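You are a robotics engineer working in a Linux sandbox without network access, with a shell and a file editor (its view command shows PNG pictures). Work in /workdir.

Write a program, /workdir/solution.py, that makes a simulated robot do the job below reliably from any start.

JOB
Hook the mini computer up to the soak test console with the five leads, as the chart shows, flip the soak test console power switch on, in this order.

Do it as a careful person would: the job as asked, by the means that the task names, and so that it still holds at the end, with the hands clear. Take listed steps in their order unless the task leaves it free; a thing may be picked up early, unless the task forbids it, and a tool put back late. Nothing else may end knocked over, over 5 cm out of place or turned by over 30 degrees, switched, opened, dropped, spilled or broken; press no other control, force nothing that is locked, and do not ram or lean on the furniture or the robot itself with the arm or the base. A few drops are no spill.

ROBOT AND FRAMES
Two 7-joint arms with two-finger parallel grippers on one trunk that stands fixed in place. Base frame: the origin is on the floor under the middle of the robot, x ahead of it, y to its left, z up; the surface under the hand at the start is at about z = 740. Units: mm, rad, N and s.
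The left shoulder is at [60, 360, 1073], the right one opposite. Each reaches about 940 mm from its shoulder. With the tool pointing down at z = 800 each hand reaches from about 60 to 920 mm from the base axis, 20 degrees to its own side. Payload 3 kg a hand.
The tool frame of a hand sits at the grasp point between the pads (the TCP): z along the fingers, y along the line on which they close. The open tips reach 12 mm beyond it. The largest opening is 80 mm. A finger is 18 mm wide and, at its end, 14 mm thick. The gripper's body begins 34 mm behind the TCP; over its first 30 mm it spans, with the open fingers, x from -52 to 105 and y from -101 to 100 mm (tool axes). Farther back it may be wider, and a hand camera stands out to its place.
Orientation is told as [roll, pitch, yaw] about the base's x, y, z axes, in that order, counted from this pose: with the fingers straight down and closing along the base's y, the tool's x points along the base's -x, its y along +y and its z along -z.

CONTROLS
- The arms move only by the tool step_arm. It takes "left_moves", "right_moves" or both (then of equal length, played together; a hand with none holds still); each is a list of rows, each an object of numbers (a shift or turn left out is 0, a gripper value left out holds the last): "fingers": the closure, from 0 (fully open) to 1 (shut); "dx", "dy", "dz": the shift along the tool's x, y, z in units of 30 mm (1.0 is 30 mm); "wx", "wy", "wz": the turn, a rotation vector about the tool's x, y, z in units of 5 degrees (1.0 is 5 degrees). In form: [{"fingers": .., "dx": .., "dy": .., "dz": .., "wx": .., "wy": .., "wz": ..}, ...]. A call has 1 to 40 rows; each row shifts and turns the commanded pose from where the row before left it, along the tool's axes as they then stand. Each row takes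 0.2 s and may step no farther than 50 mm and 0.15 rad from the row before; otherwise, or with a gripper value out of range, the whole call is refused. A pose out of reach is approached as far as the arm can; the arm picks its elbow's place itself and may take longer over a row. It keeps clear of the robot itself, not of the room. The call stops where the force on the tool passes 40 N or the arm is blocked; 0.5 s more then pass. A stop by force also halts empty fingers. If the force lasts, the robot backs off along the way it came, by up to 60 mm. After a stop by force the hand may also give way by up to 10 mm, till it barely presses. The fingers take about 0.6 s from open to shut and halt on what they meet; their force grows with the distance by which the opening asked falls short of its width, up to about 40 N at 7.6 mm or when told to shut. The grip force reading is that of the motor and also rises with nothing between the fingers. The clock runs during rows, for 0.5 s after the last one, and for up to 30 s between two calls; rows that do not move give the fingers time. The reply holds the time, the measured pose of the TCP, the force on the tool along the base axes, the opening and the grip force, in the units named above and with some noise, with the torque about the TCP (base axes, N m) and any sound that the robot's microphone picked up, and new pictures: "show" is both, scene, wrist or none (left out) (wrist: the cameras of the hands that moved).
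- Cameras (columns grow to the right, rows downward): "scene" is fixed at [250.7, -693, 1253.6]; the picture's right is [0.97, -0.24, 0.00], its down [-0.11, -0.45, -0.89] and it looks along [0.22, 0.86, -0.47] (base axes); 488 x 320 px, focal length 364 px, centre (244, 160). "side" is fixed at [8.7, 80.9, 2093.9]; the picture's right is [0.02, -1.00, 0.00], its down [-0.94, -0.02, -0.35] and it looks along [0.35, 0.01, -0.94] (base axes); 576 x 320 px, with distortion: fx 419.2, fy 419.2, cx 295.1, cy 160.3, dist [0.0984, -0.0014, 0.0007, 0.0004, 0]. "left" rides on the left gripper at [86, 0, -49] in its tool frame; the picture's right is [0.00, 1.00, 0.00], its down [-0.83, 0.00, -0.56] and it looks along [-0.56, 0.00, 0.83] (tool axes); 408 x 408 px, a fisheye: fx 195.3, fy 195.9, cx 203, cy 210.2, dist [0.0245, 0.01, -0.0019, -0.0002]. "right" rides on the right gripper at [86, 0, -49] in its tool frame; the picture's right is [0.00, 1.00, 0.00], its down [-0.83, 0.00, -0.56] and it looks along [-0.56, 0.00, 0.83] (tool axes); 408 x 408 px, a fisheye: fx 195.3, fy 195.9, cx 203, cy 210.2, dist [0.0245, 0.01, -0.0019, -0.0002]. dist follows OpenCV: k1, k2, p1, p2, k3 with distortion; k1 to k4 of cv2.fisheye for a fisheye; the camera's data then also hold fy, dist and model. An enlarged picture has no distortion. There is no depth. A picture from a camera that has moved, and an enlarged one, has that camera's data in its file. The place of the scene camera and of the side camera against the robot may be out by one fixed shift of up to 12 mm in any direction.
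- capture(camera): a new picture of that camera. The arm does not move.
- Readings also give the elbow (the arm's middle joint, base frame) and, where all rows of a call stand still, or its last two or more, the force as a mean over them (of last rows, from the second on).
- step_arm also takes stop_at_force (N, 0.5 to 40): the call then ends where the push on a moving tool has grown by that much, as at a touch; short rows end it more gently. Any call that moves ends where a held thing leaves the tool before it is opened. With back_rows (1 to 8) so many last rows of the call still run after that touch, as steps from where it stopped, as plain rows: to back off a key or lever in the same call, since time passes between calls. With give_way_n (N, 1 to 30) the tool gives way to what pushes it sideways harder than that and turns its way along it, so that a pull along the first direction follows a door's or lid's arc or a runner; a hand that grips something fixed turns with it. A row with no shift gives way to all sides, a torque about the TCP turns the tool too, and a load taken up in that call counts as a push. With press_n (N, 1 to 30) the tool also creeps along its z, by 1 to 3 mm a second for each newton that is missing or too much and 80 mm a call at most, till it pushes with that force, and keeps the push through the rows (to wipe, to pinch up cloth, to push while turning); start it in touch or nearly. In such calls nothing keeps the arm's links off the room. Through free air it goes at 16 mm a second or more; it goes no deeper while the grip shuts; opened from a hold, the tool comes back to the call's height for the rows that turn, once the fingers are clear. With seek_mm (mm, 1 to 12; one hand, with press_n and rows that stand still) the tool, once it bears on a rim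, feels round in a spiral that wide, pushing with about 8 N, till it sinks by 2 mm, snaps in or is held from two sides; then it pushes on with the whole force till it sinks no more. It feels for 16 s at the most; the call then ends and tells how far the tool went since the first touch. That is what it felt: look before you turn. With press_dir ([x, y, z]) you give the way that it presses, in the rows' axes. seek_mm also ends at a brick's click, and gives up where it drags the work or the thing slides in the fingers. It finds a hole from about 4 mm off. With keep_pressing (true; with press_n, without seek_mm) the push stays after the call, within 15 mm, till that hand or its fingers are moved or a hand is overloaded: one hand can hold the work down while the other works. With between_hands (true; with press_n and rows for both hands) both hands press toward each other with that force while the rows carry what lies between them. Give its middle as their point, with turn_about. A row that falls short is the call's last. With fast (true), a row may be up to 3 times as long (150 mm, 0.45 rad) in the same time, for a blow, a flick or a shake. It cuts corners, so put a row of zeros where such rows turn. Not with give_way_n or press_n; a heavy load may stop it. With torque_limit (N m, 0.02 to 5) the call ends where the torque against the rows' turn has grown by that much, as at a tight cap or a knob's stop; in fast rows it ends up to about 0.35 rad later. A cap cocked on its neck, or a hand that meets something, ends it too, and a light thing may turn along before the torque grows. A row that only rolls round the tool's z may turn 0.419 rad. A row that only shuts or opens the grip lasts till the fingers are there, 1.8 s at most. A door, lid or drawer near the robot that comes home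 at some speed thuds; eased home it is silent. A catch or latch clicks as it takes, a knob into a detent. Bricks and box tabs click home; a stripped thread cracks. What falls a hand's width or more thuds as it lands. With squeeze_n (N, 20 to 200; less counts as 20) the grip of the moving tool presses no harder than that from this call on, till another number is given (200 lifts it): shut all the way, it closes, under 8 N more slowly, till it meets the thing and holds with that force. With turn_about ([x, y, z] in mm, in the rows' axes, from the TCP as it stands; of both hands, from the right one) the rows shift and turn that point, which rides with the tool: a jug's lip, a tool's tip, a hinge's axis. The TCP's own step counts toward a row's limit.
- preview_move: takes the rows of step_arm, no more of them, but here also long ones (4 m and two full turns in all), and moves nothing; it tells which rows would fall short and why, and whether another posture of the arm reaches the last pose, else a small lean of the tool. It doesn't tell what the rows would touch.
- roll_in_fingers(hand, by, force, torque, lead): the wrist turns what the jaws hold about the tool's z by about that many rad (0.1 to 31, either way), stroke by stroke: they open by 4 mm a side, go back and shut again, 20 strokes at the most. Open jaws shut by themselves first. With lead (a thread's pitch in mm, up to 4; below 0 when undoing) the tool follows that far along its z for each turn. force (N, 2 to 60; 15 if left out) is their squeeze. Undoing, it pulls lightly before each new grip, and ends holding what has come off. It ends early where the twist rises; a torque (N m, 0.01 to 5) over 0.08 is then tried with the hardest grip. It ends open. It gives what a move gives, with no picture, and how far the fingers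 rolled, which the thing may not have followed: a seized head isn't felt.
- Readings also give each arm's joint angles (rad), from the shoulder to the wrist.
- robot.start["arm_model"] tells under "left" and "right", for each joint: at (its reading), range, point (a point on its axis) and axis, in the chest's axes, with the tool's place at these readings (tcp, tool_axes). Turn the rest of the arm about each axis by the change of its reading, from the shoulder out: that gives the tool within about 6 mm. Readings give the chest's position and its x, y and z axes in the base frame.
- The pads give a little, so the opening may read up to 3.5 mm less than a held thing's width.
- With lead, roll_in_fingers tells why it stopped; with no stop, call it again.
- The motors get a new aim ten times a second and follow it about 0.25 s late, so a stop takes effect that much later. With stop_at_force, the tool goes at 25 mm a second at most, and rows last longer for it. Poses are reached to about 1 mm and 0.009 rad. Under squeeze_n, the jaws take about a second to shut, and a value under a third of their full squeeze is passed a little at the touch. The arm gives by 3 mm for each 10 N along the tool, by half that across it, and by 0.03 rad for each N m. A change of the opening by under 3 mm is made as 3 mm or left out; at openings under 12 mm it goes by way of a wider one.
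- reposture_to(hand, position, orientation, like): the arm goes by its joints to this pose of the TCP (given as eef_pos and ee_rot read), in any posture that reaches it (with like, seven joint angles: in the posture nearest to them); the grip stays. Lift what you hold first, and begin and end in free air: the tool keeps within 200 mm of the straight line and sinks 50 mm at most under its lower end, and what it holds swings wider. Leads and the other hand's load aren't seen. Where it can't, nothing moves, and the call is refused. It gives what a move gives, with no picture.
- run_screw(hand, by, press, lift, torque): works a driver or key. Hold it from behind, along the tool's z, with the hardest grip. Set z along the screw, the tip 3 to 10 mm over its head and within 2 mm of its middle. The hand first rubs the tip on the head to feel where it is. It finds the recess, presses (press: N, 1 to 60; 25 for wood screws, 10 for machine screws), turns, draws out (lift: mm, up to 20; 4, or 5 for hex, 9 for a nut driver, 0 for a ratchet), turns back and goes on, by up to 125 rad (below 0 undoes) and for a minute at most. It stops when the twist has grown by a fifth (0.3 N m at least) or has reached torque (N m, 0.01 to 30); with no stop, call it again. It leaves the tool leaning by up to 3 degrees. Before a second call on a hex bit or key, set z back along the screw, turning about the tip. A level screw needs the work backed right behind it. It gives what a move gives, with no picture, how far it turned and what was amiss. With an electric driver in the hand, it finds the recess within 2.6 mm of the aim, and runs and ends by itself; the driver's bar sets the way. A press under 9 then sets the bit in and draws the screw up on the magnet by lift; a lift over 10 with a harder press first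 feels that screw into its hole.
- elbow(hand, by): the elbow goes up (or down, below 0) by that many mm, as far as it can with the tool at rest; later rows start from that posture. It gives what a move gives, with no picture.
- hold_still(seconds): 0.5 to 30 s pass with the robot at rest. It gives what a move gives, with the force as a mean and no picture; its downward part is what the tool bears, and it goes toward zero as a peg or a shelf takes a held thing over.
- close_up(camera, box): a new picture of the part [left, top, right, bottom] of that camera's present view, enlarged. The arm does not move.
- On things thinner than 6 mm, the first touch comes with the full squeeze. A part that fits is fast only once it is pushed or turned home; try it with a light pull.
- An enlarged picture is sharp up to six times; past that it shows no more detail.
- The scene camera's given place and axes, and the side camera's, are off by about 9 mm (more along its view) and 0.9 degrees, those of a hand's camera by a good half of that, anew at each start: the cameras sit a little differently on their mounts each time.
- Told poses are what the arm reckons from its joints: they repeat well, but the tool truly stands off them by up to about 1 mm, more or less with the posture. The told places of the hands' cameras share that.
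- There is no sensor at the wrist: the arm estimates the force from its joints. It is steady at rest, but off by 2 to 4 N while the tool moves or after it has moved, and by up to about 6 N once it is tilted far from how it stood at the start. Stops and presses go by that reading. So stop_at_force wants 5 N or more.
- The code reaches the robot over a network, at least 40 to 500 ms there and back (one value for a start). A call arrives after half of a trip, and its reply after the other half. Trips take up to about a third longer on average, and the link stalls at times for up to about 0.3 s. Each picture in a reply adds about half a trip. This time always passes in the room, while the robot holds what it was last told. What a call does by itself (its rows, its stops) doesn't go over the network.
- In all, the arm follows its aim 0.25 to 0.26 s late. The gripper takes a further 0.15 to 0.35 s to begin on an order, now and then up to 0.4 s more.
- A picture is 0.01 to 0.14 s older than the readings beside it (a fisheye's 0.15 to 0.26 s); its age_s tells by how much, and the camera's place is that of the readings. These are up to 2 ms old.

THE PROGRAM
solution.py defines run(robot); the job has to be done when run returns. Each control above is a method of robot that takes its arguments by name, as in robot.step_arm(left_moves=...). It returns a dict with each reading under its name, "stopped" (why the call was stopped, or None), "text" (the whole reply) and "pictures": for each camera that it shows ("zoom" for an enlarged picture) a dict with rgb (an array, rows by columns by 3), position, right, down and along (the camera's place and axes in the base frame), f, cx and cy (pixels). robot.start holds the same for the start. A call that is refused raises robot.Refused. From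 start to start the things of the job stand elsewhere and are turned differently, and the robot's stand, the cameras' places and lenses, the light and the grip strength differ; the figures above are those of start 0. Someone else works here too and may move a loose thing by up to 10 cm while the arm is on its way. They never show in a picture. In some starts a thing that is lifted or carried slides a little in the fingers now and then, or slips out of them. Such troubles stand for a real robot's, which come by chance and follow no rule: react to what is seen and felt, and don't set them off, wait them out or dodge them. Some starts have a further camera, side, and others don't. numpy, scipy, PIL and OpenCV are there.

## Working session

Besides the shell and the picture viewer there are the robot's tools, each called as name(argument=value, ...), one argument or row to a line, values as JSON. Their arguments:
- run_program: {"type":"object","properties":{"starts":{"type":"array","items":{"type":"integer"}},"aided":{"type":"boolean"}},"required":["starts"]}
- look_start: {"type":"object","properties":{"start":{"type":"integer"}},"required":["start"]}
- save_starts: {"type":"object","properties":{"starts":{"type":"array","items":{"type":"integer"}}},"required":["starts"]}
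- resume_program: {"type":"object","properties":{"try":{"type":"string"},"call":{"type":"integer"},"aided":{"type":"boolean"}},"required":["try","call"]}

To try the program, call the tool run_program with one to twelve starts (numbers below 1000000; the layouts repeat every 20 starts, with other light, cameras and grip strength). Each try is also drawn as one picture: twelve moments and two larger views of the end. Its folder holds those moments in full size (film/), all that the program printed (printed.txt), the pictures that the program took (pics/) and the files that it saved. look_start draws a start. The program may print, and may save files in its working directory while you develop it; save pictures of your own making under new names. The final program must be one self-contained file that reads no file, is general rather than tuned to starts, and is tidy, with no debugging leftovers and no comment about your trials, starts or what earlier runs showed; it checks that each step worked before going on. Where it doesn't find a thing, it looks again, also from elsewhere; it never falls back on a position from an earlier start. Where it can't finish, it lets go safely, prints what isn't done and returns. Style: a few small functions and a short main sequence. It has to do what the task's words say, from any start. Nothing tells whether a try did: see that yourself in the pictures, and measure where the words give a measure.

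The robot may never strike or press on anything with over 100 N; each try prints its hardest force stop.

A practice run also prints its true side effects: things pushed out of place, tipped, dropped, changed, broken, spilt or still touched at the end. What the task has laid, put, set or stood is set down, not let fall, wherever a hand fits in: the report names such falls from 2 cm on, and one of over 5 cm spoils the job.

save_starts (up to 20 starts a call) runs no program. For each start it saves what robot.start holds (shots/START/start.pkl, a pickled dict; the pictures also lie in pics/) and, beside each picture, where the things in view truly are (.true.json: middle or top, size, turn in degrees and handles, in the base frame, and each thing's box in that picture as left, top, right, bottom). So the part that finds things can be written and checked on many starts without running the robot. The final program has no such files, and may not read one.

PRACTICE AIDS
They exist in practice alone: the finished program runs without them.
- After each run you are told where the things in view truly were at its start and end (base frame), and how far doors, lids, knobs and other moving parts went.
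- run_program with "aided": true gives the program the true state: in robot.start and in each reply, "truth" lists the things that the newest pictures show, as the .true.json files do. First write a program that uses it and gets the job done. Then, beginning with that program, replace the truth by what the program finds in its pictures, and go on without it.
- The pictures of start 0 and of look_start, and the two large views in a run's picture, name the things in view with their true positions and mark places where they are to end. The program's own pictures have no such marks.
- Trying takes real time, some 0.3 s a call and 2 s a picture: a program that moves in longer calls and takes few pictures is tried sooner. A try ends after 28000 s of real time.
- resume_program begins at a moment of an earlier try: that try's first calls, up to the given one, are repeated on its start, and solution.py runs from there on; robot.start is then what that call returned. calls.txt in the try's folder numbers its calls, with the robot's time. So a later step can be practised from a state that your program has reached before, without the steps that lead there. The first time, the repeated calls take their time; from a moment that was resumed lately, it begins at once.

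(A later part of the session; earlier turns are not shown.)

View /workdir/v/side0.png

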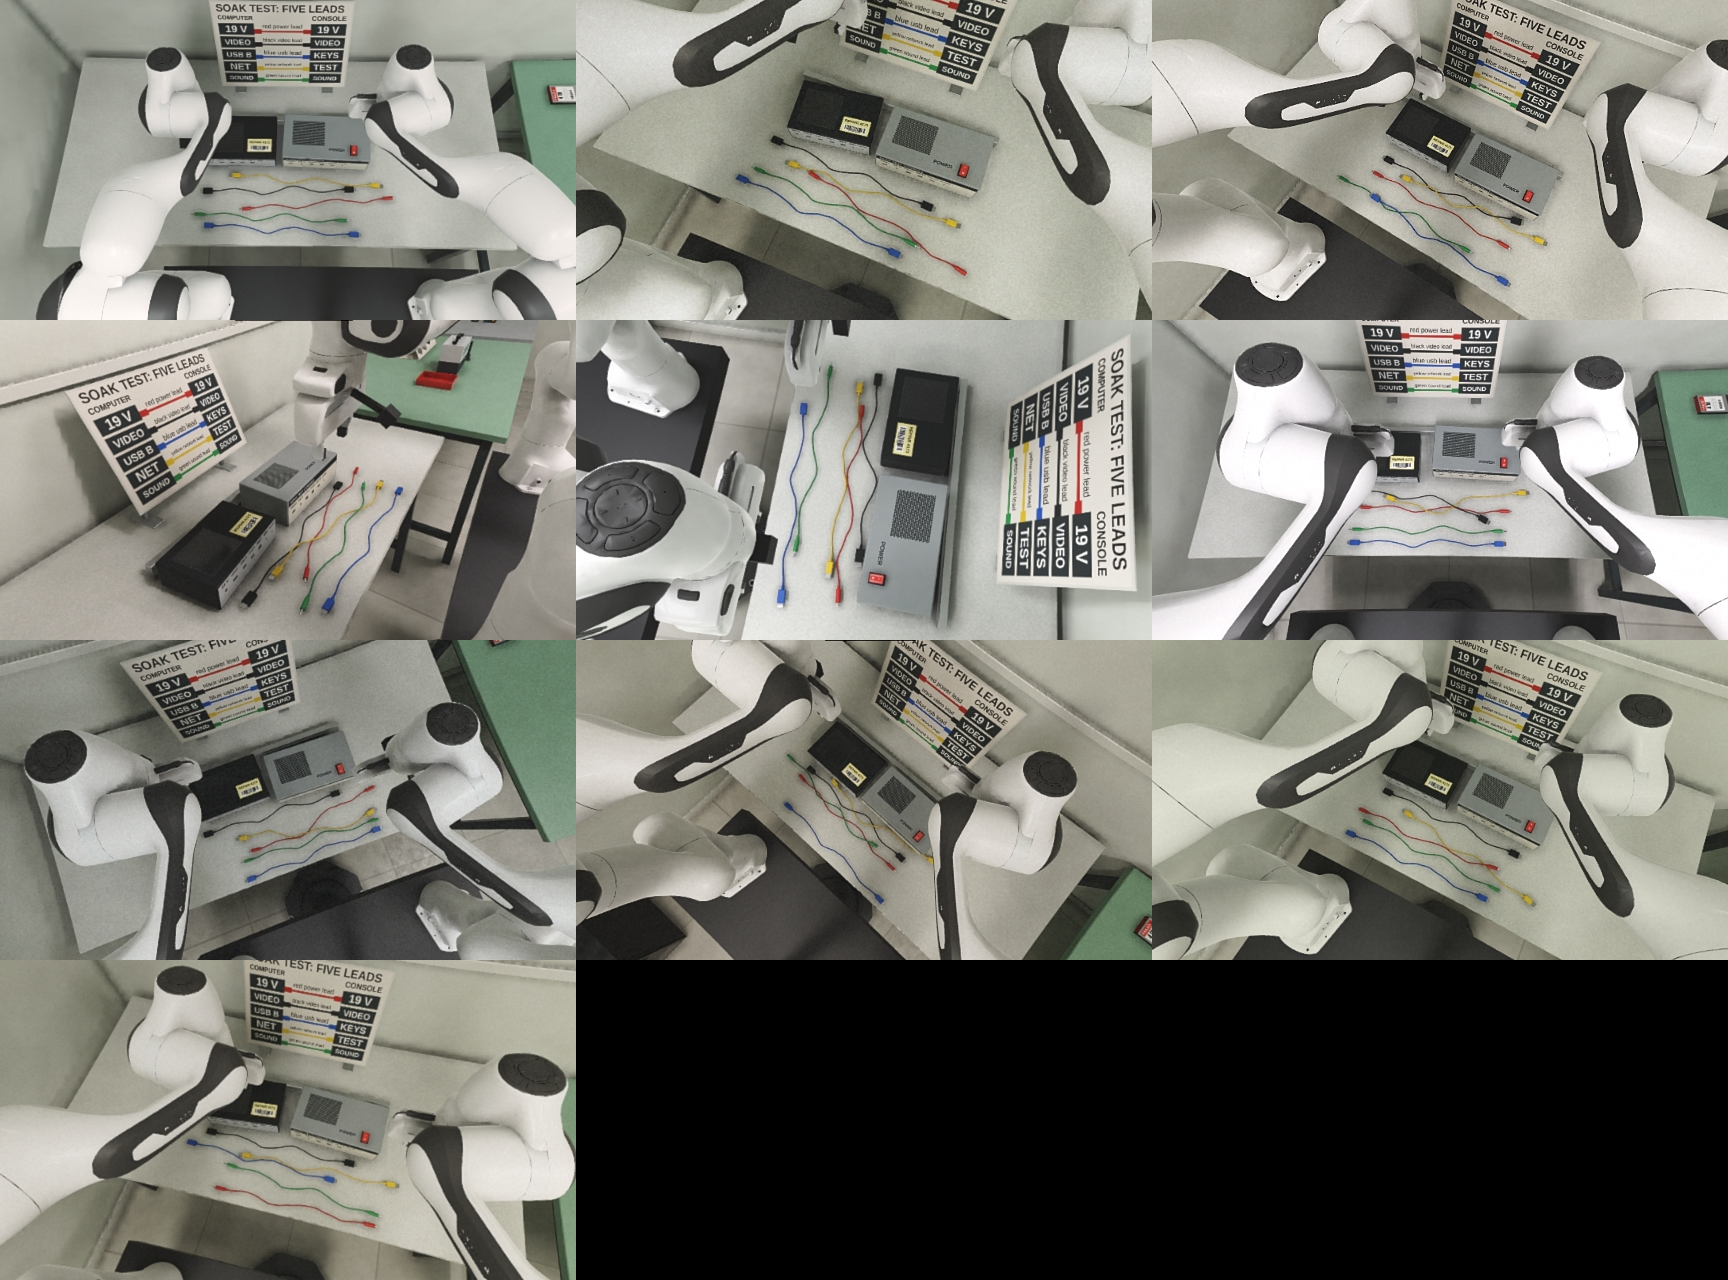

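View /workdir/v/side1.png

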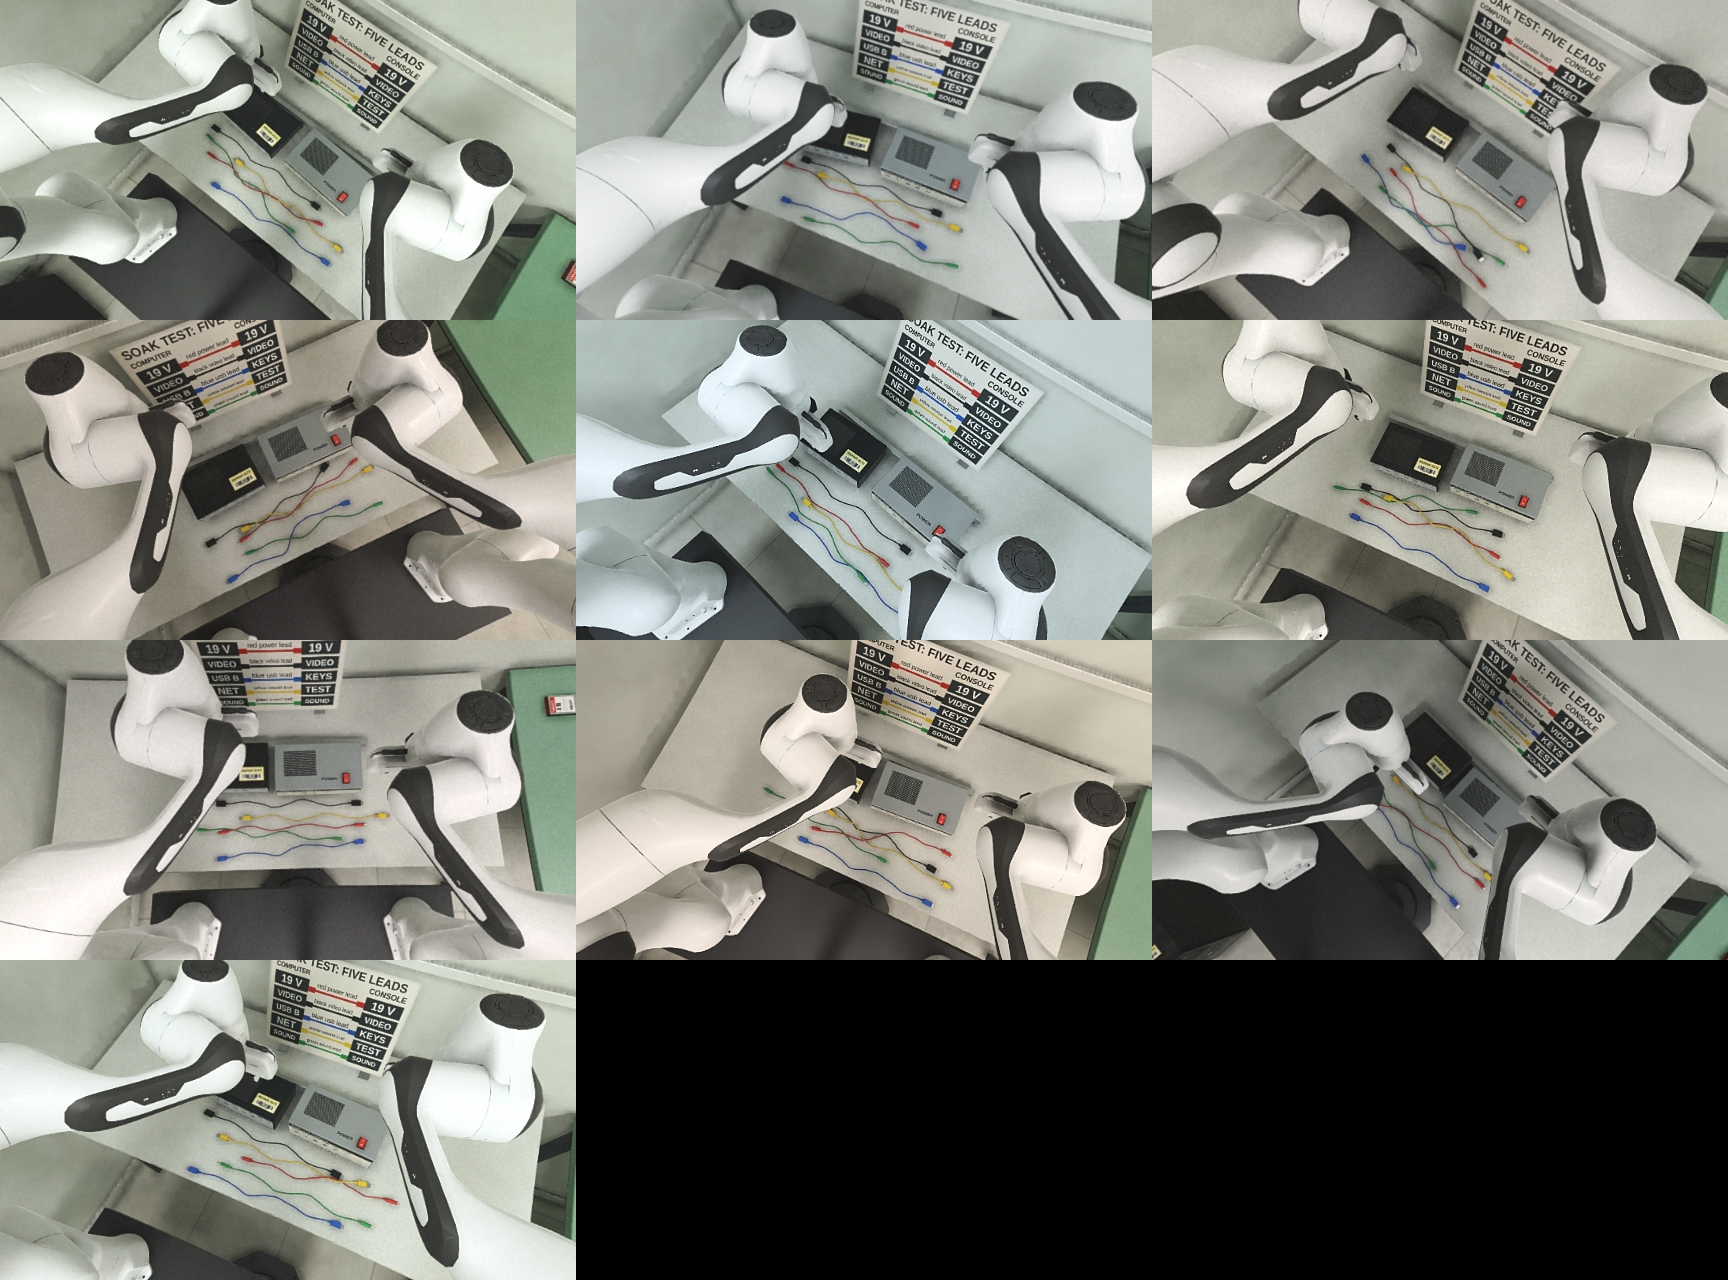

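```bash
cd /workdir; python3 -c "
import json,pickle
for i in range(20):
    T={}
    for c in ['side','scene','left','right']:
        for t in json.load(open(f'shots/{i}/pics/000_{c}.true.json'))['things']:
            T[(t['name'],tuple(t['centre']))]=t
    print('start',i, set(k[0] for k in T if 'plug' not in k[0] and 'lead' not in k[0]))
    for k,t in sorted(T.items()):
        if 'plug' in k[0]: print('  ',k[0][:6],[int(x) for x in t['centre']],t['size'],t['yaw'],t['tilt'],end=';' )
        if 'switch' in k[0]: print('  SW',t['centre'],t['axis'],t['now'],t['shut_open'],end=';')
    print()
" | cut -c1-900 | head -24
```

```text
start 0 {'soak test console power switch'}
   black  [408, 376, 745] [21.0, 11.0, 51.0] 1.0 90;   black  [417, -101, 745] [21.0, 11.0, 51.0] -180.0 90;   blue u [264, -111, 745] [17.0, 10.0, 49.0] 177.0 90;   blue u [291, 363, 745] [17.0, 10.0, 49.0] -3.0 90;   green  [310, -78, 745] [11.0, 11.0, 52.0] 178.0 90;   green  [328, 400, 745] [11.0, 11.0, 52.0] -2.0 90;   red po [347, 243, 746] [12.0, 12.0, 50.0] 5.0 90;   red po [387, -230, 746] [12.0, 12.0, 50.0] -175.0 90;  SW [522.0, -110.0, 839.0] [0.04, 1.0, 0.0] -0.0 [0.0, 26.0];   yellow [430, -192, 746] [15.0, 13.0, 51.0] 174.0 90;   yellow [463, 284, 746] [15.0, 13.0, 51.0] -4.0 90;
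start 1 {'soak test console power switch'}
   black  [467, -74, 745] [21.0, 11.0, 51.0] 178.0 90;   black  [488, 403, 745] [21.0, 11.0, 51.0] -2.0 90;   blue u [314, -35, 745] [17.0, 10.0, 49.0] 176.0 90;   blue u [345, 439, 745] [17.0, 10.0, 49.0] -4.0 90;   green  [354, -68, 745] [11.0, 11.0, 52.0] 173.0 90;   green  [386, 409, 745] [11.0, 11.0, 52.0] -3.0 90;   red po [338, -210, 746] [12.0, 12.0, 50.0] 169.0 90;   red po [430, 257, 746] [12.0, 12.0, 50.0] -11.0 90;  SW [566.0, -127.0, 839.0] [-0.03, 1.0, 0.0] -0.0 [0.0, 26.0];   yellow [438, 325, 746] [15.0, 13.0, 51.0] 1.0 90;   yellow [447, -152, 746] [15.0, 13.0, 51.0] -179.0 90;
start 2 {'soak test console power switch'}
   black  [431, 288, 745] [21.0, 11.0, 51.0] 0.0 90;   black  [461, -184, 746] [21.0, 11.0, 51.0] -167.0 88;   blue u [280, -226, 745] [17.0, 10.0, 49.0] 180.0 90;   blue u [296, 248, 749] [17.0, 10.0, 49.0] -5.0 89;   green  [297, 384, 745] [11.0, 11.0, 52.0] 0.0 90;   green  [302, -91, 745] [11.0, 11.0, 52.0] -180.0 90;   red po [368, 291, 746] [12.0, 12.0, 50.0] 1.0 90;   red po [374, -184, 746] [12.0, 12.0, 50.0] -179.0 90;  SW [520.0, -177.0, 839.0] [-0.04, 1.0, 0.0] -0.0 [0.0, 26.0];   yellow [404, 198, 747] [15.0, 13.0, 51.0] 4.0 88;   yellow [442, -272, 746] [15.0, 13.0, 51.0] -175.0 90;
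start 3 {'soak test console power switch'}
   black  [534, 460, 745] [21.0, 11.0, 51.0] 1.0 90;   black  [543, -17, 745] [21.0, 11.0, 51.0] 180.0 90;   blue u [371, -85, 745] [17.0, 10.0, 49.0] 179.0 90;   blue u [380, 390, 745] [17.0, 10.0, 49.0] -1.0 90;   green  [424, 415, 745] [11.0, 11.0, 52.0] 7.0 90;   green  [474, -57, 745] [11.0, 11.0, 52.0] -164.0 90;   red po [460, 341, 746] [12.0, 12.0, 50.0] 19.0 90;   red po [527, -126, 746] [12.0, 12.0, 50.0] -172.0 90;  SW [606.0, -8.0, 839.0] [0.03, 1.0, 0.0] -0.0 [0.0, 26.0];   yellow [431, -84, 746] [15.0, 13.0, 51.0] -176.0 90;   yellow [521, 374, 747] [15.0, 13.0, 51.0] 0.0 89;
start 4 {'soak test console power switch'}
   black  [596, 453, 745] [21.0, 11.0, 51.0] -1.0 90;   black  [615, -16, 745] [21.0, 11.0, 51.0] -179.0 90;   blue u [413, 342, 745] [17.0, 10.0, 49.0] 4.0 90;   blue u [450, -131, 745] [17.0, 10.0, 49.0] -176.0 90;   green  [461, -15, 745] [11.0, 11.0, 52.0] 180.0 90;   green  [464, 462, 745] [11.0, 11.0, 52.0] 0.0 90;   red po [566, 357, 746] [12.0, 12.0, 50.0] 2.0 90;   red po [579, -114, 746] [12.0, 12.0, 50.0] -173.0 90;  SW [662.0, -68.0, 839.0] [0.04, 1.0, 0.0] -0.0 [0.0, 26.0];   yellow [549, -55, 746] [15.0, 13.0, 51.0] 180.0 90;   yellow [551, 423, 746] [15.0, 13.0, 51.0] 0.0 90;
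start 5 {'soak test console power switch'}
   black  [449, -100, 746] [21.0, 11.0, 51.0] 150.0 89;   black  [538, 363, 745] [21.0, 11.0, 51.0] -1.0 90;   blue u [367, -150, 745] [17.0, 10.0, 49.0] 180.0 90;   blue u [369, 325, 745] [17.0, 10.0, 49.0] 0.0 90;   green  [409, -153, 745] [11.0, 11.0, 52.0] 180.0 90;   green  [412, 325, 745] [11.0, 11.0, 52.0] 0.0 90;   red po [477, -174, 746] [12.0, 12.0, 50.0] 179.0 90;   red po [487, 301, 746] [12.0, 12.0, 50.0] -1.0 90;  SW [620.0, -162.0, 839.0] [0.05, 1.0, 0.0] -0.0 [0.0, 26.0];   yellow [519, 220, 746] [15.0, 13.0, 51.0] -22.0 90;   yellow [542, -238, 746] [15.0, 13.0, 51.0] -178.0 90;
start 6 {'soak test console power switch'}
   black  [534, -154, 745] [21.0, 11.0, 51.0] 178.0 90;   black  [553, 323, 745] [21.0, 11.0, 51.0] -2.0 90;   blue u [353, 230, 745] [17.0, 10.0, 49.0] 1.0 90;   blue u [363, -245, 745] [17.0, 10.0, 49.0] -179.0 90;   green  [396, -254, 745] [11.0, 11.0, 52.0] 178.0 90;   green  [416, 223, 745] [11.0, 11.0, 52.0] -2.0 90;   red po [443, 185, 746] [12.0, 12.0, 50.0] -5.0 90;   red po [508, -279, 746] [12.0, 12.0, 50.0] -173.0 90;  SW [600.0, -183.0, 839.0] [0.03, 1.0, 0.0] -0.0 [0.0, 26.0];   yellow [428, -249, 746] [15.0, 13.0, 51.0] -168.0 90;   yellow [497, 213, 746] [15.0, 13.0, 51.0] -9.0 90;
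start 7 {'soak test console power switch'}
   black  [416, -66, 745] [21.0, 11.0, 51.0] 177.0 90;   black  [440, 405, 745] [21.0, 11.0, 51.0] -3.0 90;   blue u [258, -103, 745] [17.0, 10.0, 49.0] 177.0 90;   blue u [282, 372, 745] [17.0, 10.0, 49.0] -3.0 90;   green  [387, 33, 746] [11.0, 11.0, 52.0] -167.0 88;   green  [424, 500, 745] [11.0, 11.0, 52.0] -3.0 90;   red po [368, -62, 746] [12.0, 12.0, 50.0] 178.0 90;   red po [395, 409, 746] [12.0, 12.0, 50.0] -7.0 90;  SW [504.0, -59.0, 839.0] [0.03, 1.0, 0.0] -0.0 [0.0, 26.0];   yellow [463, 305, 746] [15.0, 13.0, 51.0] -15.0 90;   yellow [483, -158, 747] [15.0, 13.0, 51.0] -172.0 91;
start 8 {'soak test console power switch'}
   black  [446, -111, 745] [21.0, 11.0, 51.0] 180.0 90;   black  [447, 366, 745] [21.0, 11.0, 51.0] 0.0 90;   blue u [263, 400, 745] [17.0, 10.0, 49.0] 1.0 90;   blue u [274, -74, 745] [17.0, 10.0, 49.0] -179.0 90;   green  [317, -102, 745] [11.0, 11.0, 52.0] 179.0 90;   green  [321, 376, 745] [11.0, 11.0, 52.0] -1.0 90;   red po [351, 406, 746] [12.0, 12.0, 50.0] 3.0 90;   red po [374, -67, 746] [12.0, 12.0, 50.0] -171.0 89;  SW [521.0, -113.0, 839.0] [0.02, 1.0, 0.0] -0.0 [0.0, 26.0];   yellow [333, -203, 746] [15.0, 13.0, 51.0] 168.0 90;   yellow [409, 264, 746] [15.0, 13.0, 51.0] -9.0 90;
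start 9 {'soak test console power switch'}
   black  [538, -101, 745] [21.0, 11.0, 51.0] -180.0 90;   black  [538, 375, 745] [21.0, 11.0, 51.0] 0.0 90;   blue u [470, -49, 745] [17.0, 10.0, 49.0] 178.0 90;   blue u [486, 426, 745] [17.0, 10.0, 49.0] -2.0 90;   green  [398, -201, 745] [11.0, 11.0, 52.0] 175.0 90;   green  [440, 275, 745] [11.0, 11.0, 52.0] -5.0 90;   red po [362, 283, 746] [12.0, 12.0, 50.0] 0.0 90;   red po [364, -192, 746] [12.0, 12.0, 50.0] -180.0 90;  SW [602.0, -126.0, 839.0] [0.07, 1.0, 0.0] -0.0 [0.0, 26.0];   yellow [484, 236, 746] [15.0, 13.0, 51.0] 2.0 90;   yellow [500, -241, 746] [15.0, 13.0, 51.0] -178.0 90;
start 10 {'soak test console power switch'}
   black  [436, -64, 745] [21.0, 11.0, 51.0] 180.0 90;   black  [438, 413, 745] [21.0, 11.0, 51.0] 0.0 90;   blue u [272, 270, 745] [17.0, 10.0, 49.0] 4.0 90;   blue u [303, -204, 745] [17.0, 10.0, 49.0] -176.0 90;   green  [315, -49, 745] [11.0, 11.0, 52.0] -179.0 90;   green  [398, 411, 745] [11.0, 11.0, 52.0] -8.0 90;   red po [349, 358, 746] [12.0, 12.0, 50.0] 1.0 90;   red po [393, -110, 747] [12.0, 12.0, 50.0] -163.0 88;  SW [505.0, -116.0, 839.0] [0.07, 1.0, 0.0] -0.0 [0.0, 26.0];   yellow [366, -212, 746] [15.0, 13.0, 51.0] 179.0 90;   yellow [390, 259, 746] [15.0, 13.0, 51.0] 1.0 90;
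start 11 {'soak test console power switch'}
   black  [528, -51, 745] [21.0, 11.0, 51.0] 179.0 90;   black  [539, 425, 745] [21.0, 11.0, 51.0] -1.0 90;   blue u [385, 423, 745] [17.0, 10.0, 49.0] -1.0 90;   blue u [411, -38, 745] [17.0, 10.0, 49.0] 163.0 90;   green  [355, 328, 745] [11.0, 11.0, 52.0] 4.0 90;   green  [392, -146, 745] [11.0, 11.0, 52.0] -171.0 90;   red po [463, 2, 746] [12.0, 12.0, 50.0] 177.0 90;   red po [502, 475, 746] [12.0, 12.0, 50.0] -3.0 90;  SW [606.0, -68.0, 839.0] [0.02, 1.0, 0.0] -0.0 [0.0, 26.0];   yellow [503, -119, 746] [15.0, 13.0, 51.0] -180.0 90;   yellow [507, 353, 748] [15.0, 13.0, 51.0] 2.0 91;
```

```bash
cd /workdir; mkdir -p dev; cat > dev/base.py <<'EOF'
import pickle
import numpy as np
import cv2
from scipy.spatial.transform import Rotation as Rot

R0 = np.diag([-1.0, 1.0, -1.0])


def rot_of(rpy):
    return Rot.from_euler('xyz', rpy).as_matrix() @ R0


def rpy_of(R):
    return Rot.from_matrix(R @ R0).as_euler('xyz')


def rows_to(p0, Ra, p1, Rb, step=40.0, turn=0.14, fingers=None):
    rv = Rot.from_matrix(Ra.T @ Rb).as_rotvec()
    n = int(max(1, np.ceil(np.linalg.norm(p1 - p0) / step), np.ceil(np.linalg.norm(rv) / turn)))
    rows, R = [], Ra
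    for _ in range(n):
        d = R.T @ (p1 - p0) / n / 30
        w = np.degrees(rv / n) / 5
        row = dict(dx=float(d[0]), dy=float(d[1]), dz=float(d[2]), wx=float(w[0]), wy=float(w[1]), wz=float(w[2]))
        if fingers is not None:
            row['fingers'] = fingers
        rows.append(row)
        R = R @ Rot.from_rotvec(rv / n).as_matrix()
    return rows


class Bot:
    def __init__(s, robot):
        s.r = robot
        s.last = robot.start
        s.n = 0

    def pose(s, h):
        return np.array(s.last[h + '_eef_pos']), rot_of(s.last[h + '_ee_rot'])

    def go(s, h, p, rpy, fingers=None, step=40.0, **kw):
        p0, Ra = s.pose(h)
        rows = rows_to(p0, Ra, np.array(p, float), rot_of(rpy), step, fingers=fingers)
        for i in range(0, len(rows), 40):
            s.last = s.r.step_arm(**{h + '_moves': rows[i:i + 40]}, **kw)
        print(h, 'go', np.round(p, 1), '->', s.last[h + '_eef_pos'], s.last[h + '_ee_rot'], s.last['stopped'], s.last[h + '_joint angles'], s.last[h + '_contact_force'], s.last[h+'_grip_width'])
        return s.last

    def save(s, name, pic):
        pickle.dump(pic, open(name + '.pkl', 'wb'))

    def cap(s, h, name):
        p = s.r.capture(camera=h)['pictures'][h]
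        s.save(name, p)
        return p

    def zoom(s, h, box, name):
        r = s.r.close_up(camera=h, box=box)
        p = r['pictures']['zoom']
        s.save(name, p)
        return p
EOF
cat dev/base.py > solution.py; cat >> solution.py <<'EOF'


def run(robot):
    b = Bot(robot)
    print([t for t in robot.start.get('truth', [])][:1])
    b.go('right', [400, -30, 850], [0, 0, 0])
    p = b.cap('right', 'r0')
    b.go('right', [420, -30, 790], [0, 0, 0])
    p = b.cap('right', 'r1')
    p = b.zoom('right', [104, 160, 304, 360], 'r1z')
    print({k: v for k, v in p.items() if k != 'rgb'}, p['rgb'].shape)
    b.go('right', [400, -30, 850], [0, -0.6, 0])
    p = b.cap('right', 'r2')
    p = b.zoom('right', [104, 104, 304, 304], 'r2z')
    b.go('right', [400, -200, 1000], [0, 0, 0])
    b.go('left', [400, 250, 850], [0, -0.6, 0])
    p = b.cap('left', 'l2')
    p = b.zoom('left', [104, 104, 304, 304], 'l2z')
    p = b.zoom('left', [104, 154, 304, 254], 'l2z2')
    print({k: v for k, v in p.items() if k != 'rgb'}, p['rgb'].shape)
    b.go('left', [420, 250, 790], [0, 0, 0])
    p = b.cap('left', 'l1')
EOF
```

```text
(no output)
```

run_program(
  starts=[0],
  aided=true,
)

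```text
start 0: the program ran to its end; ended at 13 s after 15 calls; force stops 0; side effects: none; picture: runs/002_start0/film.png
truly, at the start (base frame, mm): red power lead middle [367.0, 7.0, 742.0]; red power plug middle [347.0, 243.0, 746.0], turned 5.0 degrees; red power plug middle [387.0, -230.0, 746.0], turned -175.0 degrees; black video lead middle [413.0, 137.0, 742.0]; black video plug middle [408.0, 376.0, 745.0], turned 1.0 degrees; black video plug middle [417.0, -101.0, 745.0], turned -180.0 degrees; blue usb lead middle [278.0, 126.0, 742.0]; blue usb plug middle [291.0, 363.0, 745.0], turned -3.0 degrees; blue usb plug middle [264.0, -111.0, 745.0], turned 177.0 degrees; yellow network lead middle [447.0, 46.0, 742.0]; yellow network plug middle [463.0, 284.0, 746.0], turned -4.0 degrees; yellow network plug middle [430.0, -192.0, 746.0], turned 174.0 degrees; green sound lead middle [319.0, 161.0, 742.0]; green sound plug middle [328.0, 400.0, 745.0], turned -2.0 degrees; green sound plug middle [310.0, -78.0, 745.0], turned 178.0 degrees; soak test console power switch middle [522.0, -110.0, 839.0], turned to -0.0 degrees (shut 0.0, open 26.0)
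truly, at the end (base frame, mm): red power lead middle [367.0, 7.0, 742.0]; red power plug middle [347.0, 243.0, 746.0], turned 5.0 degrees; red power plug middle [387.0, -230.0, 746.0], turned -175.0 degrees; black video lead middle [413.0, 137.0, 742.0]; black video plug middle [408.0, 376.0, 745.0], turned 1.0 degrees; black video plug middle [417.0, -101.0, 745.0], turned -180.0 degrees; blue usb lead middle [278.0, 126.0, 742.0]; blue usb plug middle [291.0, 363.0, 745.0], turned -3.0 degrees; blue usb plug middle [264.0, -111.0, 745.0], turned 177.0 degrees; yellow network lead middle [447.0, 46.0, 742.0]; yellow network plug middle [463.0, 284.0, 746.0], turned -4.0 degrees; yellow network plug middle [430.0, -192.0, 746.0], turned 174.0 degrees; green sound lead middle [319.0, 161.0, 742.0]; green sound plug middle [328.0, 400.0, 745.0], turned -2.0 degrees; green sound plug middle [310.0, -78.0, 745.0], turned 178.0 degrees; soak test console power switch middle [522.0, -110.0, 839.0], turned to -0.0 degrees (shut 0.0, open 26.0)
truly, parts that move: soak test console power switch turns from 0 (shut) to 26 (open) degrees: -0 at the start, -0 to -0 on the way, -0 at the end
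[{'name': 'red power lead', 'centre': [367.0, 7.0, 742.0], 'corners': [[349.0, 221.0, 746.0], [349.0, 221.0, 746.0], [386.0, -208.0, 746.0], [386.0, -208.0, 746.0]], 'top_z': 746.0}]
right go [400 -30 850] -> [398.4, -29.2, 849.8] [-0.002, 0.0, 0.002] None [0.475, 0.209, 0.281, 2.489, -0.133, 0.457, 0.867] [0.6, -1.7, -0.5] 80.0
right go [420 -30 790] -> [420.5, -30.4, 790.5] [-0.002, 0.002, 0.002] None [0.503, 0.403, 0.202, 2.409, -0.234, 0.347, 0.909] [-0.7, -0.6, -1.2] 80.0
{'position': array([334.6, -30.7, 838.8]), 'right': array([-0.001 ,  1.    , -0.0012]), 'down': array([0.8279, 0.0015, 0.5609]), 'along': array([ 5.609e-01, -5.000e-04, -8.279e-01]), 'f': 292.3, 'cx': 201.3, 'cy': 92.9, 'age_s': 0.245} (408, 408, 3)
right go [400 -30 850] -> [400.4, -29.8, 850.3] [0.009, -0.597, -0.011] None [2.004, 0.541, -1.236, 2.573, -1.114, -0.049, 2.053] [-0.4, -0.4, -2.0] 80.0
right go [ 400 -200 1000] -> [399.5, -199.9, 999.8] [0.0, -0.007, 0.009] None [1.522, -0.853, -1.058, 2.658, -0.81, 1.145, 1.056] [0.4, 1.4, -1.4] 80.0
left go [400 250 850] -> [400.4, 250.9, 849.4] [0.007, -0.606, -0.005] None [-0.899, -0.894, 1.85, 2.829, 2.342, 0.4, -1.136] [-1.7, 1.2, 2.1] 80.0
{'position': array([301.5, 251.7, 841.3]), 'right': array([0.0018, 1.    , 0.0036]), 'down': array([ 0.365, -0.004,  0.931]), 'along': array([ 9.31e-01, -3.00e-04, -3.65e-01]), 'f': 355.8, 'cx': 201.4, 'cy': 216.9, 'age_s': 0.213} (408, 408, 3)
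left go [420 250 790] -> [419.3, 249.5, 790.1] [-0.009, 0.011, 0.002] None [-1.417, -0.717, 1.981, 2.641, 1.356, 0.679, -0.621] [-1.7, 1.2, 0.6] 80.0
```

```bash
cd /workdir; ls runs/002_start0 runs/002_start0/*/; cat runs/002_start0/calls.txt; cat > dev/mont.py <<'EOF'
import sys, cv2, numpy as np, pickle
def load(f):
    if f.endswith('.pkl'):
        return pickle.load(open(f,'rb'))['rgb'][:,:,::-1].copy()
    return cv2.imread(f)
def mont(ims, cols, out, scale=1.0, labels=None):
    ims=[cv2.resize(i,None,fx=scale,fy=scale,interpolation=cv2.INTER_CUBIC if scale>1 else cv2.INTER_AREA) for i in ims]
    H=max(i.shape[0] for i in ims); W=max(i.shape[1] for i in ims)
    rows=(len(ims)+cols-1)//cols
    o=np.zeros((rows*H,cols*W,3),np.uint8)
    for k,i in enumerate(ims):
        y,x=k//cols*H,k%cols*W
        o[y:y+i.shape[0],x:x+i.shape[1]]=i
        if labels: cv2.putText(o,str(labels[k]),(x+3,y+13),0,0.45,(255,0,255),1)
    cv2.imwrite(out,o)
if __name__=='__main__':
    fs=sys.argv[4:]
    mont([load(f) for f in fs],int(sys.argv[2]),sys.argv[1],float(sys.argv[3]),[f.split('/')[-1][:-4] for f in fs])
EOF
python3 dev/mont.py v/a.png 3 1.3 runs/002_start0/pics/*.png
```

```text
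runs/002_start0:
calls.txt
film
film.png
l1.pkl
l2.pkl
l2z.pkl
l2z2.pkl
pics
printed.txt
r0.pkl
r1.pkl
r1z.pkl
r2.pkl
r2z.pkl
solution.py

runs/002_start0/film/:
00_0s.png
01_0s.png
02_5s.png
03_5s.png
04_5s.png
05_5s.png
06_11s.png
07_11s.png
08_11s.png
09_11s.png
10_13s.png
11_13s.png

runs/002_start0/pics/:
000_left.json
000_left.png
000_right.json
000_right.png
000_scene.json
000_scene.png
000_side.json
000_side.png
002_right.json
002_right.png
004_right.json
004_right.png
005_zoom.json
005_zoom.png
008_right.json
008_right.png
009_zoom.json
009_zoom.png
013_left.json
013_left.png
014_zoom.json
014_zoom.png
015_zoom.json
015_zoom.png
017_left.json
017_left.png
1 2.3 s step_arm
2 2.4 s capture
3 3.4 s step_arm
4 3.4 s capture
5 3.5 s close_up
6 5.4 s step_arm
7 5.5 s capture
8 5.5 s close_up
9 7.4 s step_arm
10 11.2 s step_arm
11 11.3 s capture
12 11.4 s close_up
13 11.4 s close_up
14 13.0 s step_arm
15 13.1 s capture
```

View /workdir/v/a.png

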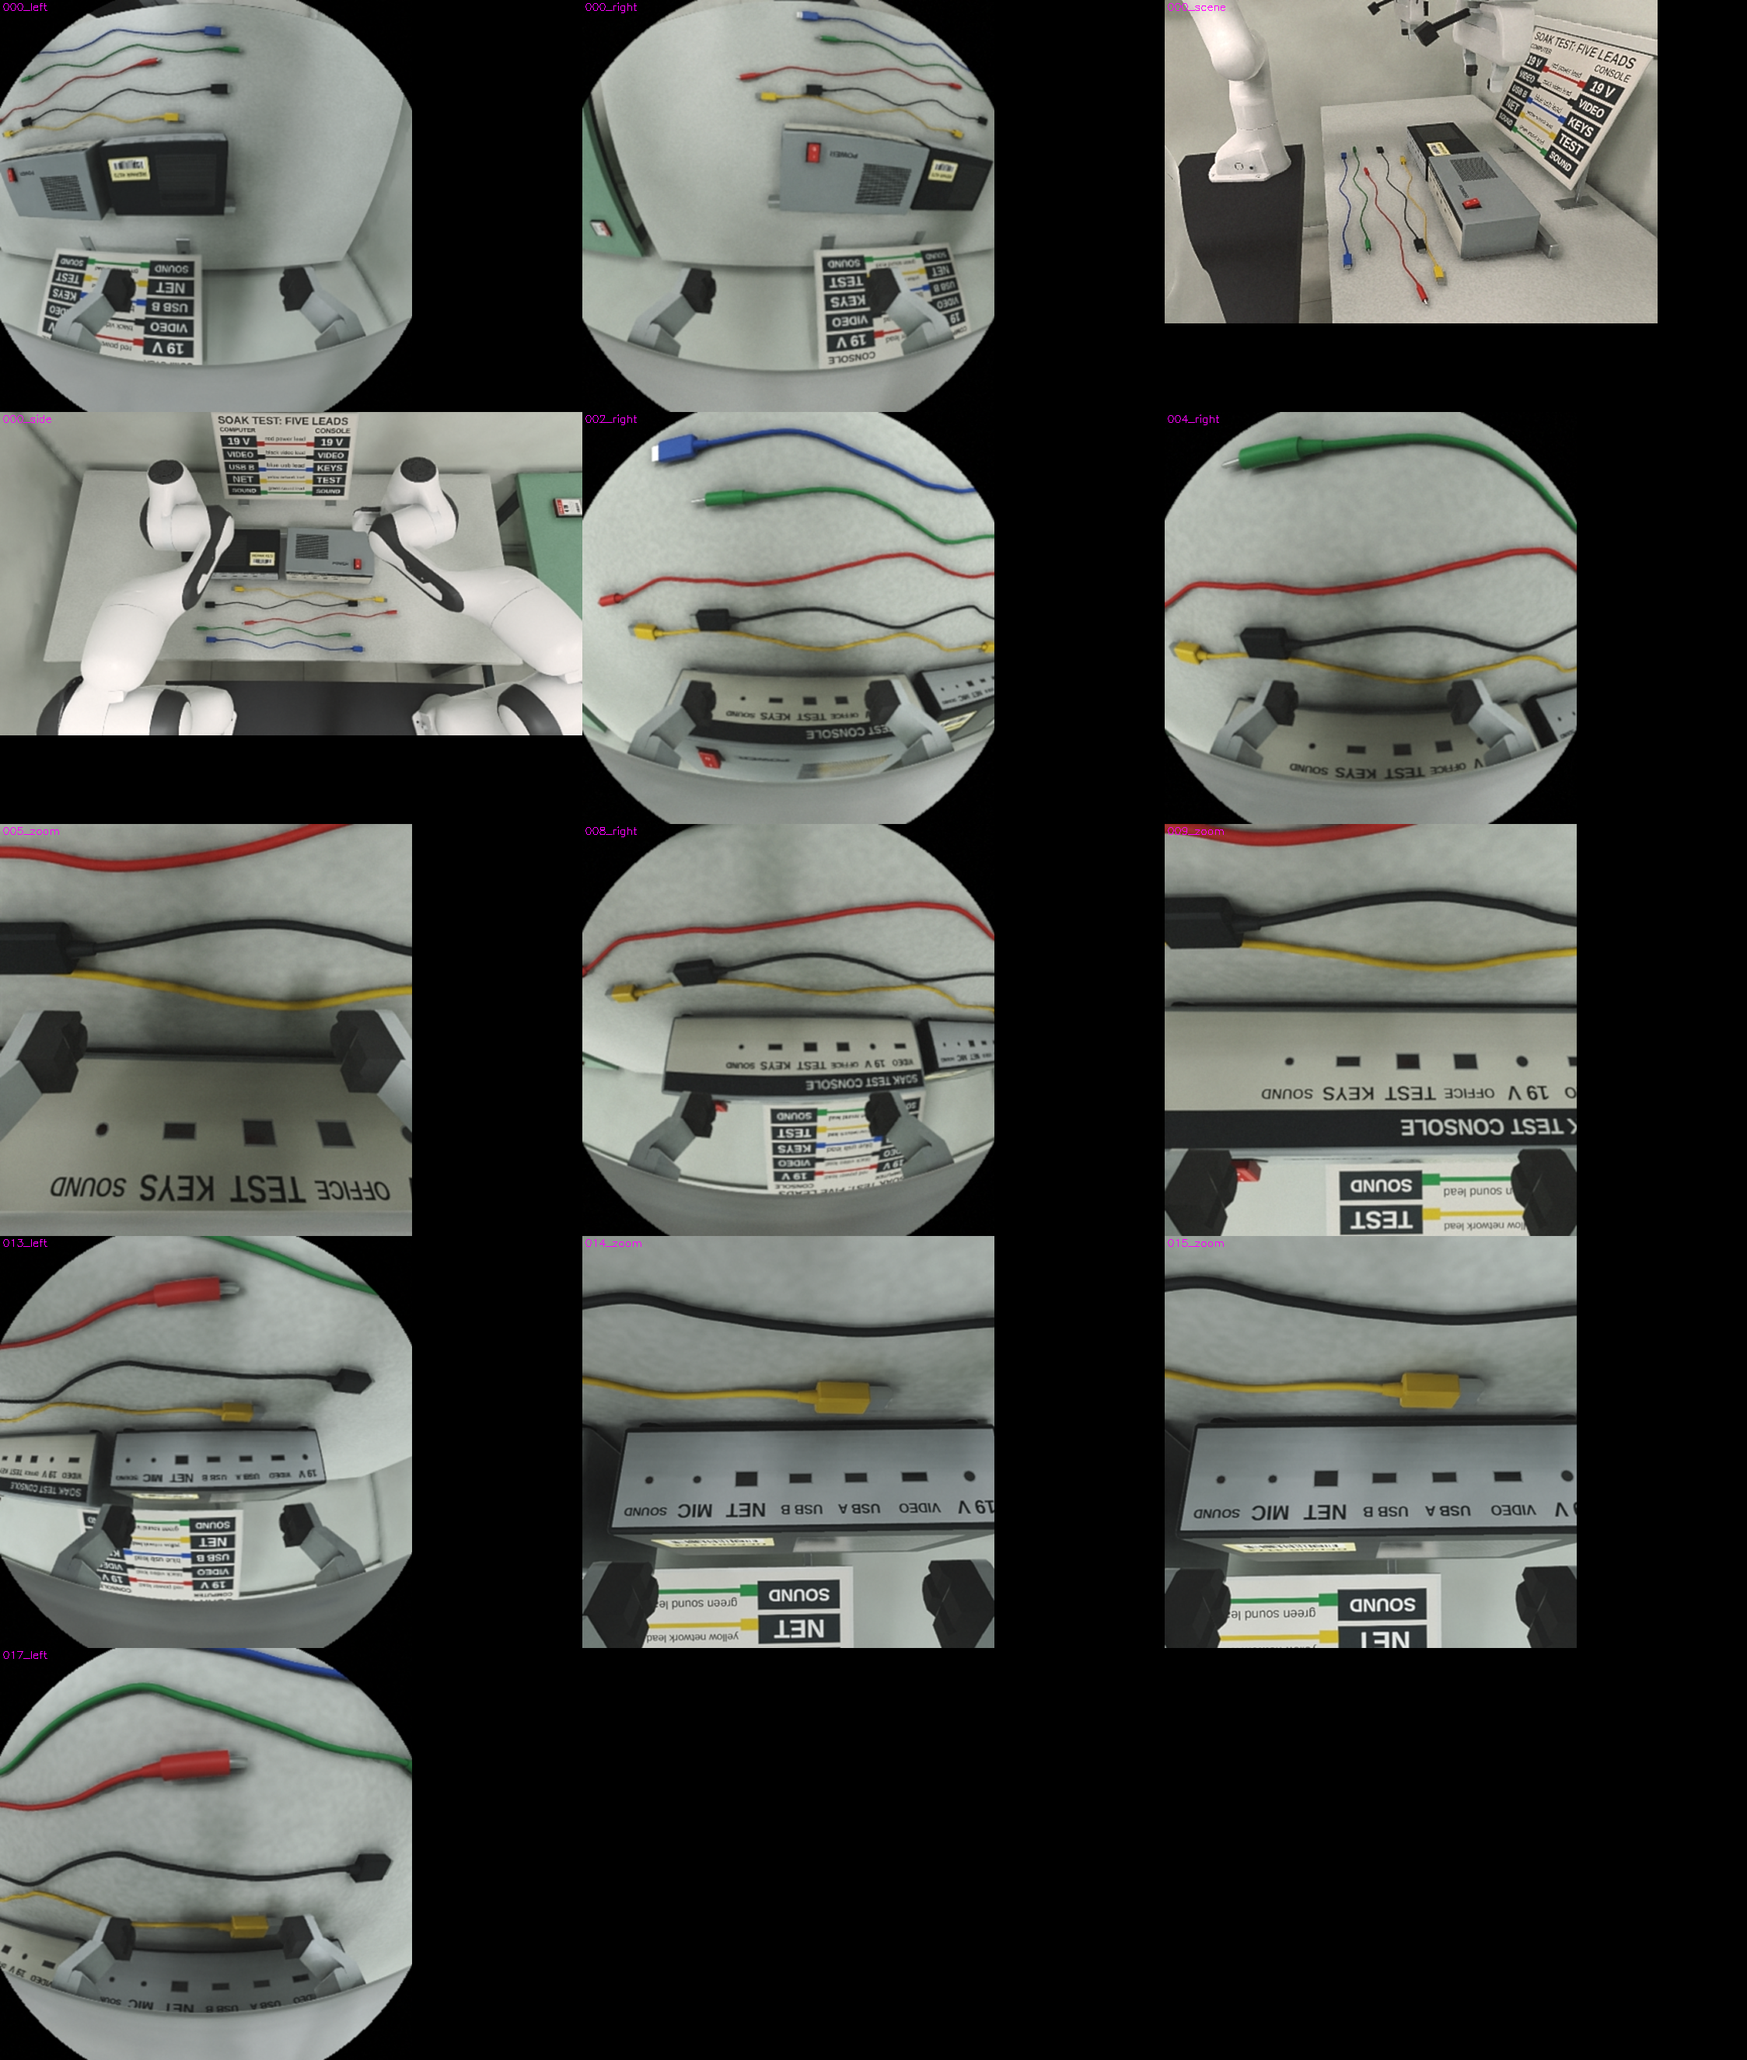

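```bash
cd /workdir; cat >> dev/base.py <<'EOF'

    def zoom_at(s, h, P, half, name, pic=None):
        pic = pic or s.cap(h, name + '_full')
        u, v = project(pic, np.array(P, float))
        return s.zoom(h, [int(u - half), int(v - half), int(u + half), int(v + half)], name)


def project(pic, P):
    A = np.array([pic['right'], pic['down'], pic['along']])
    q = (np.asarray(P, float) - pic['position']) @ A.T
    if pic.get('model') == 'fisheye':
        r = np.hypot(q[..., 0], q[..., 1]) + 1e-9
        t = np.arctan2(r, q[..., 2])
        k = pic['dist']
        td = t * (1 + k[0] * t**2 + k[1] * t**4 + k[2] * t**6 + k[3] * t**8)
        x, y = q[..., 0] / r * td, q[..., 1] / r * td
    else:
        x, y = q[..., 0] / q[..., 2], q[..., 1] / q[..., 2]
    return np.stack([pic['f'] * x + pic['cx'], pic.get('fy', pic['f']) * y + pic['cy']], -1)
EOF
cat dev/base.py > solution.py; cat >> solution.py <<'EOF'


def run(robot):
    b = Bot(robot)
    b.go('left', [430, 220, 830], [0, -0.5, 0])
    p = b.cap('left', 'l2')
    for i, y in enumerate([150, 200, 250, 300]):
        b.zoom_at('left', [495, y, 775], 34, f'lz{i}', p)
    b.zoom_at('left', [463, 290, 746], 34, f'lyellow', p)
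    b.go('left', [400, 250, 900], [0, 0, 0])
    b.go('left', [400, 400, 830], [0, 0, 0])
    p = b.cap('left', 'l3')
    b.zoom_at('left', [408, 376, 745], 60, 'black', p)
    b.zoom_at('left', [328, 400, 745], 60, 'green', p)
    b.go('left', [400, 250, 950], [0, 0, 0], fingers=0.8)
    b.go('right', [450, -150, 1000], [0, 0, 0])
    b.go('right', [400, -120, 1000], [0, 0, 1.57])
    b.go('right', [400, -120, 1000], [0, -0.8, 1.57])
    p = b.cap('right', 'g1')
    b.zoom_at('right', [380, 250, 1000], 80, 'g1z', p)
    b.zoom_at('right', [400, 250, 960], 34, 'g1zz', p)
    b.go('left', [400, 250, 950], [0, 0, -1.57], fingers=0.8)
    p = b.cap('right', 'g2')
    b.zoom_at('right', [400, 250, 1000], 80, 'g2z', p)
    b.zoom_at('right', [400, 250, 960], 34, 'g2zz', p)
EOF
```

```text
(no output)
```

run_program(
  starts=[0],
  aided=true,
)

```text
start 0: the program ran to its end; ended at 18 s after 23 calls; force stops 0; side effects: none; picture: runs/003_start0/film.png
truly, at the start (base frame, mm): red power lead middle [367.0, 7.0, 742.0]; red power plug middle [347.0, 243.0, 746.0], turned 5.0 degrees; red power plug middle [387.0, -230.0, 746.0], turned -175.0 degrees; black video lead middle [413.0, 137.0, 742.0]; black video plug middle [408.0, 376.0, 745.0], turned 1.0 degrees; black video plug middle [417.0, -101.0, 745.0], turned -180.0 degrees; blue usb lead middle [278.0, 126.0, 742.0]; blue usb plug middle [291.0, 363.0, 745.0], turned -3.0 degrees; blue usb plug middle [264.0, -111.0, 745.0], turned 177.0 degrees; yellow network lead middle [447.0, 46.0, 742.0]; yellow network plug middle [463.0, 284.0, 746.0], turned -4.0 degrees; yellow network plug middle [430.0, -192.0, 746.0], turned 174.0 degrees; green sound lead middle [319.0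, 161.0, 742.0]; green sound plug middle [328.0, 400.0, 745.0], turned -2.0 degrees; green sound plug middle [310.0, -78.0, 745.0], turned 178.0 degrees; soak test console power switch middle [522.0, -110.0, 839.0], turned to -0.0 degrees (shut 0.0, open 26.0)
truly, at the end (base frame, mm): red power lead middle [367.0, 7.0, 742.0]; red power plug middle [347.0, 243.0, 746.0], turned 5.0 degrees; red power plug middle [387.0, -230.0, 746.0], turned -175.0 degrees; black video lead middle [413.0, 137.0, 742.0]; black video plug middle [408.0, 376.0, 745.0], turned 1.0 degrees; black video plug middle [417.0, -101.0, 745.0], turned -180.0 degrees; blue usb lead middle [278.0, 126.0, 742.0]; blue usb plug middle [291.0, 363.0, 745.0], turned -3.0 degrees; blue usb plug middle [264.0, -111.0, 745.0], turned 177.0 degrees; yellow network lead middle [447.0, 46.0, 742.0]; yellow network plug middle [463.0, 284.0, 746.0], turned -4.0 degrees; yellow network plug middle [430.0, -192.0, 746.0], turned 174.0 degrees; green sound lead middle [319.0, 161.0, 742.0]; green sound plug middle [328.0, 400.0, 745.0], turned -2.0 degrees; green sound plug middle [310.0, -78.0, 745.0], turned 178.0 degrees; soak test console power switch middle [522.0, -110.0, 839.0], turned to -0.0 degrees (shut 0.0, open 26.0)
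truly, parts that move: soak test console power switch turns from 0 (shut) to 26 (open) degrees: -0 at the start, -0 to -0 on the way, -0 at the end
left go [430 220 830] -> [429.8, 220.1, 830.4] [0.0, -0.499, -0.002] None [-1.581, -0.518, 1.976, 2.911, -0.471, -0.496, 1.026] [-3.6, 0.5, 2.6] 80.0
left go [400 250 900] -> [400.2, 249.9, 899.3] [0.002, -0.002, 0.0] None [-1.703, 0.6, 1.857, 2.791, -0.899, 0.766, 0.944] [-1.9, -0.6, 1.3] 80.0
left go [400 400 830] -> [399.1, 400.0, 829.2] [-0.002, 0.0, 0.0] None [-1.82, 0.545, 1.428, 2.8, -1.168, 0.59, 0.681] [-0.2, -0.7, 0.7] 80.0
left go [400 250 950] -> [400.9, 250.0, 951.1] [0.004, -0.002, 0.002] None [-1.833, 0.712, 2.065, 2.763, -0.798, 0.942, 0.899] [-0.8, -0.5, -0.4] 16.3
right go [ 450 -150 1000] -> [449.9, -150.2, 1000.2] [0.0, 0.0, 0.0] None [0.335, -0.22, 0.157, 2.512, 0.045, 0.848, 0.459] [-0.7, 0.3, -0.9] 80.0
right go [ 400 -120 1000] -> [399.5, -120.3, 1000.1] [-0.003, -0.002, 1.57] None [0.572, -0.304, 0.044, 2.597, 0.016, 0.843, -0.969] [1.2, -0.7, -0.9] 80.0
right go [ 400 -120 1000] -> [400.3, -119.4, 1000.3] [-0.003, -0.799, 1.572] None [0.929, -0.414, -0.48, 2.772, 1.031, 0.613, -1.958] [0.2, -2.7, -1.0] 80.0
left go [400 250 950] -> [399.8, 249.9, 949.3] [-0.002, -0.004, -1.574] None [-1.662, 0.99, 1.906, 2.735, -1.028, 1.162, -0.515] [-2.1, 0.1, 1.7] 16.3
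```

```bash
cd /workdir; R=$(ls -d runs/* | tail -1); python3 dev/mont.py v/a.png 4 1.0 $R/lz?.pkl $R/lyellow.pkl $R/black.pkl $R/green.pkl $R/g1.pkl $R/g1z.pkl $R/g1zz.pkl $R/g2z.pkl $R/g2zz.pkl
```

```text
(no output)
```

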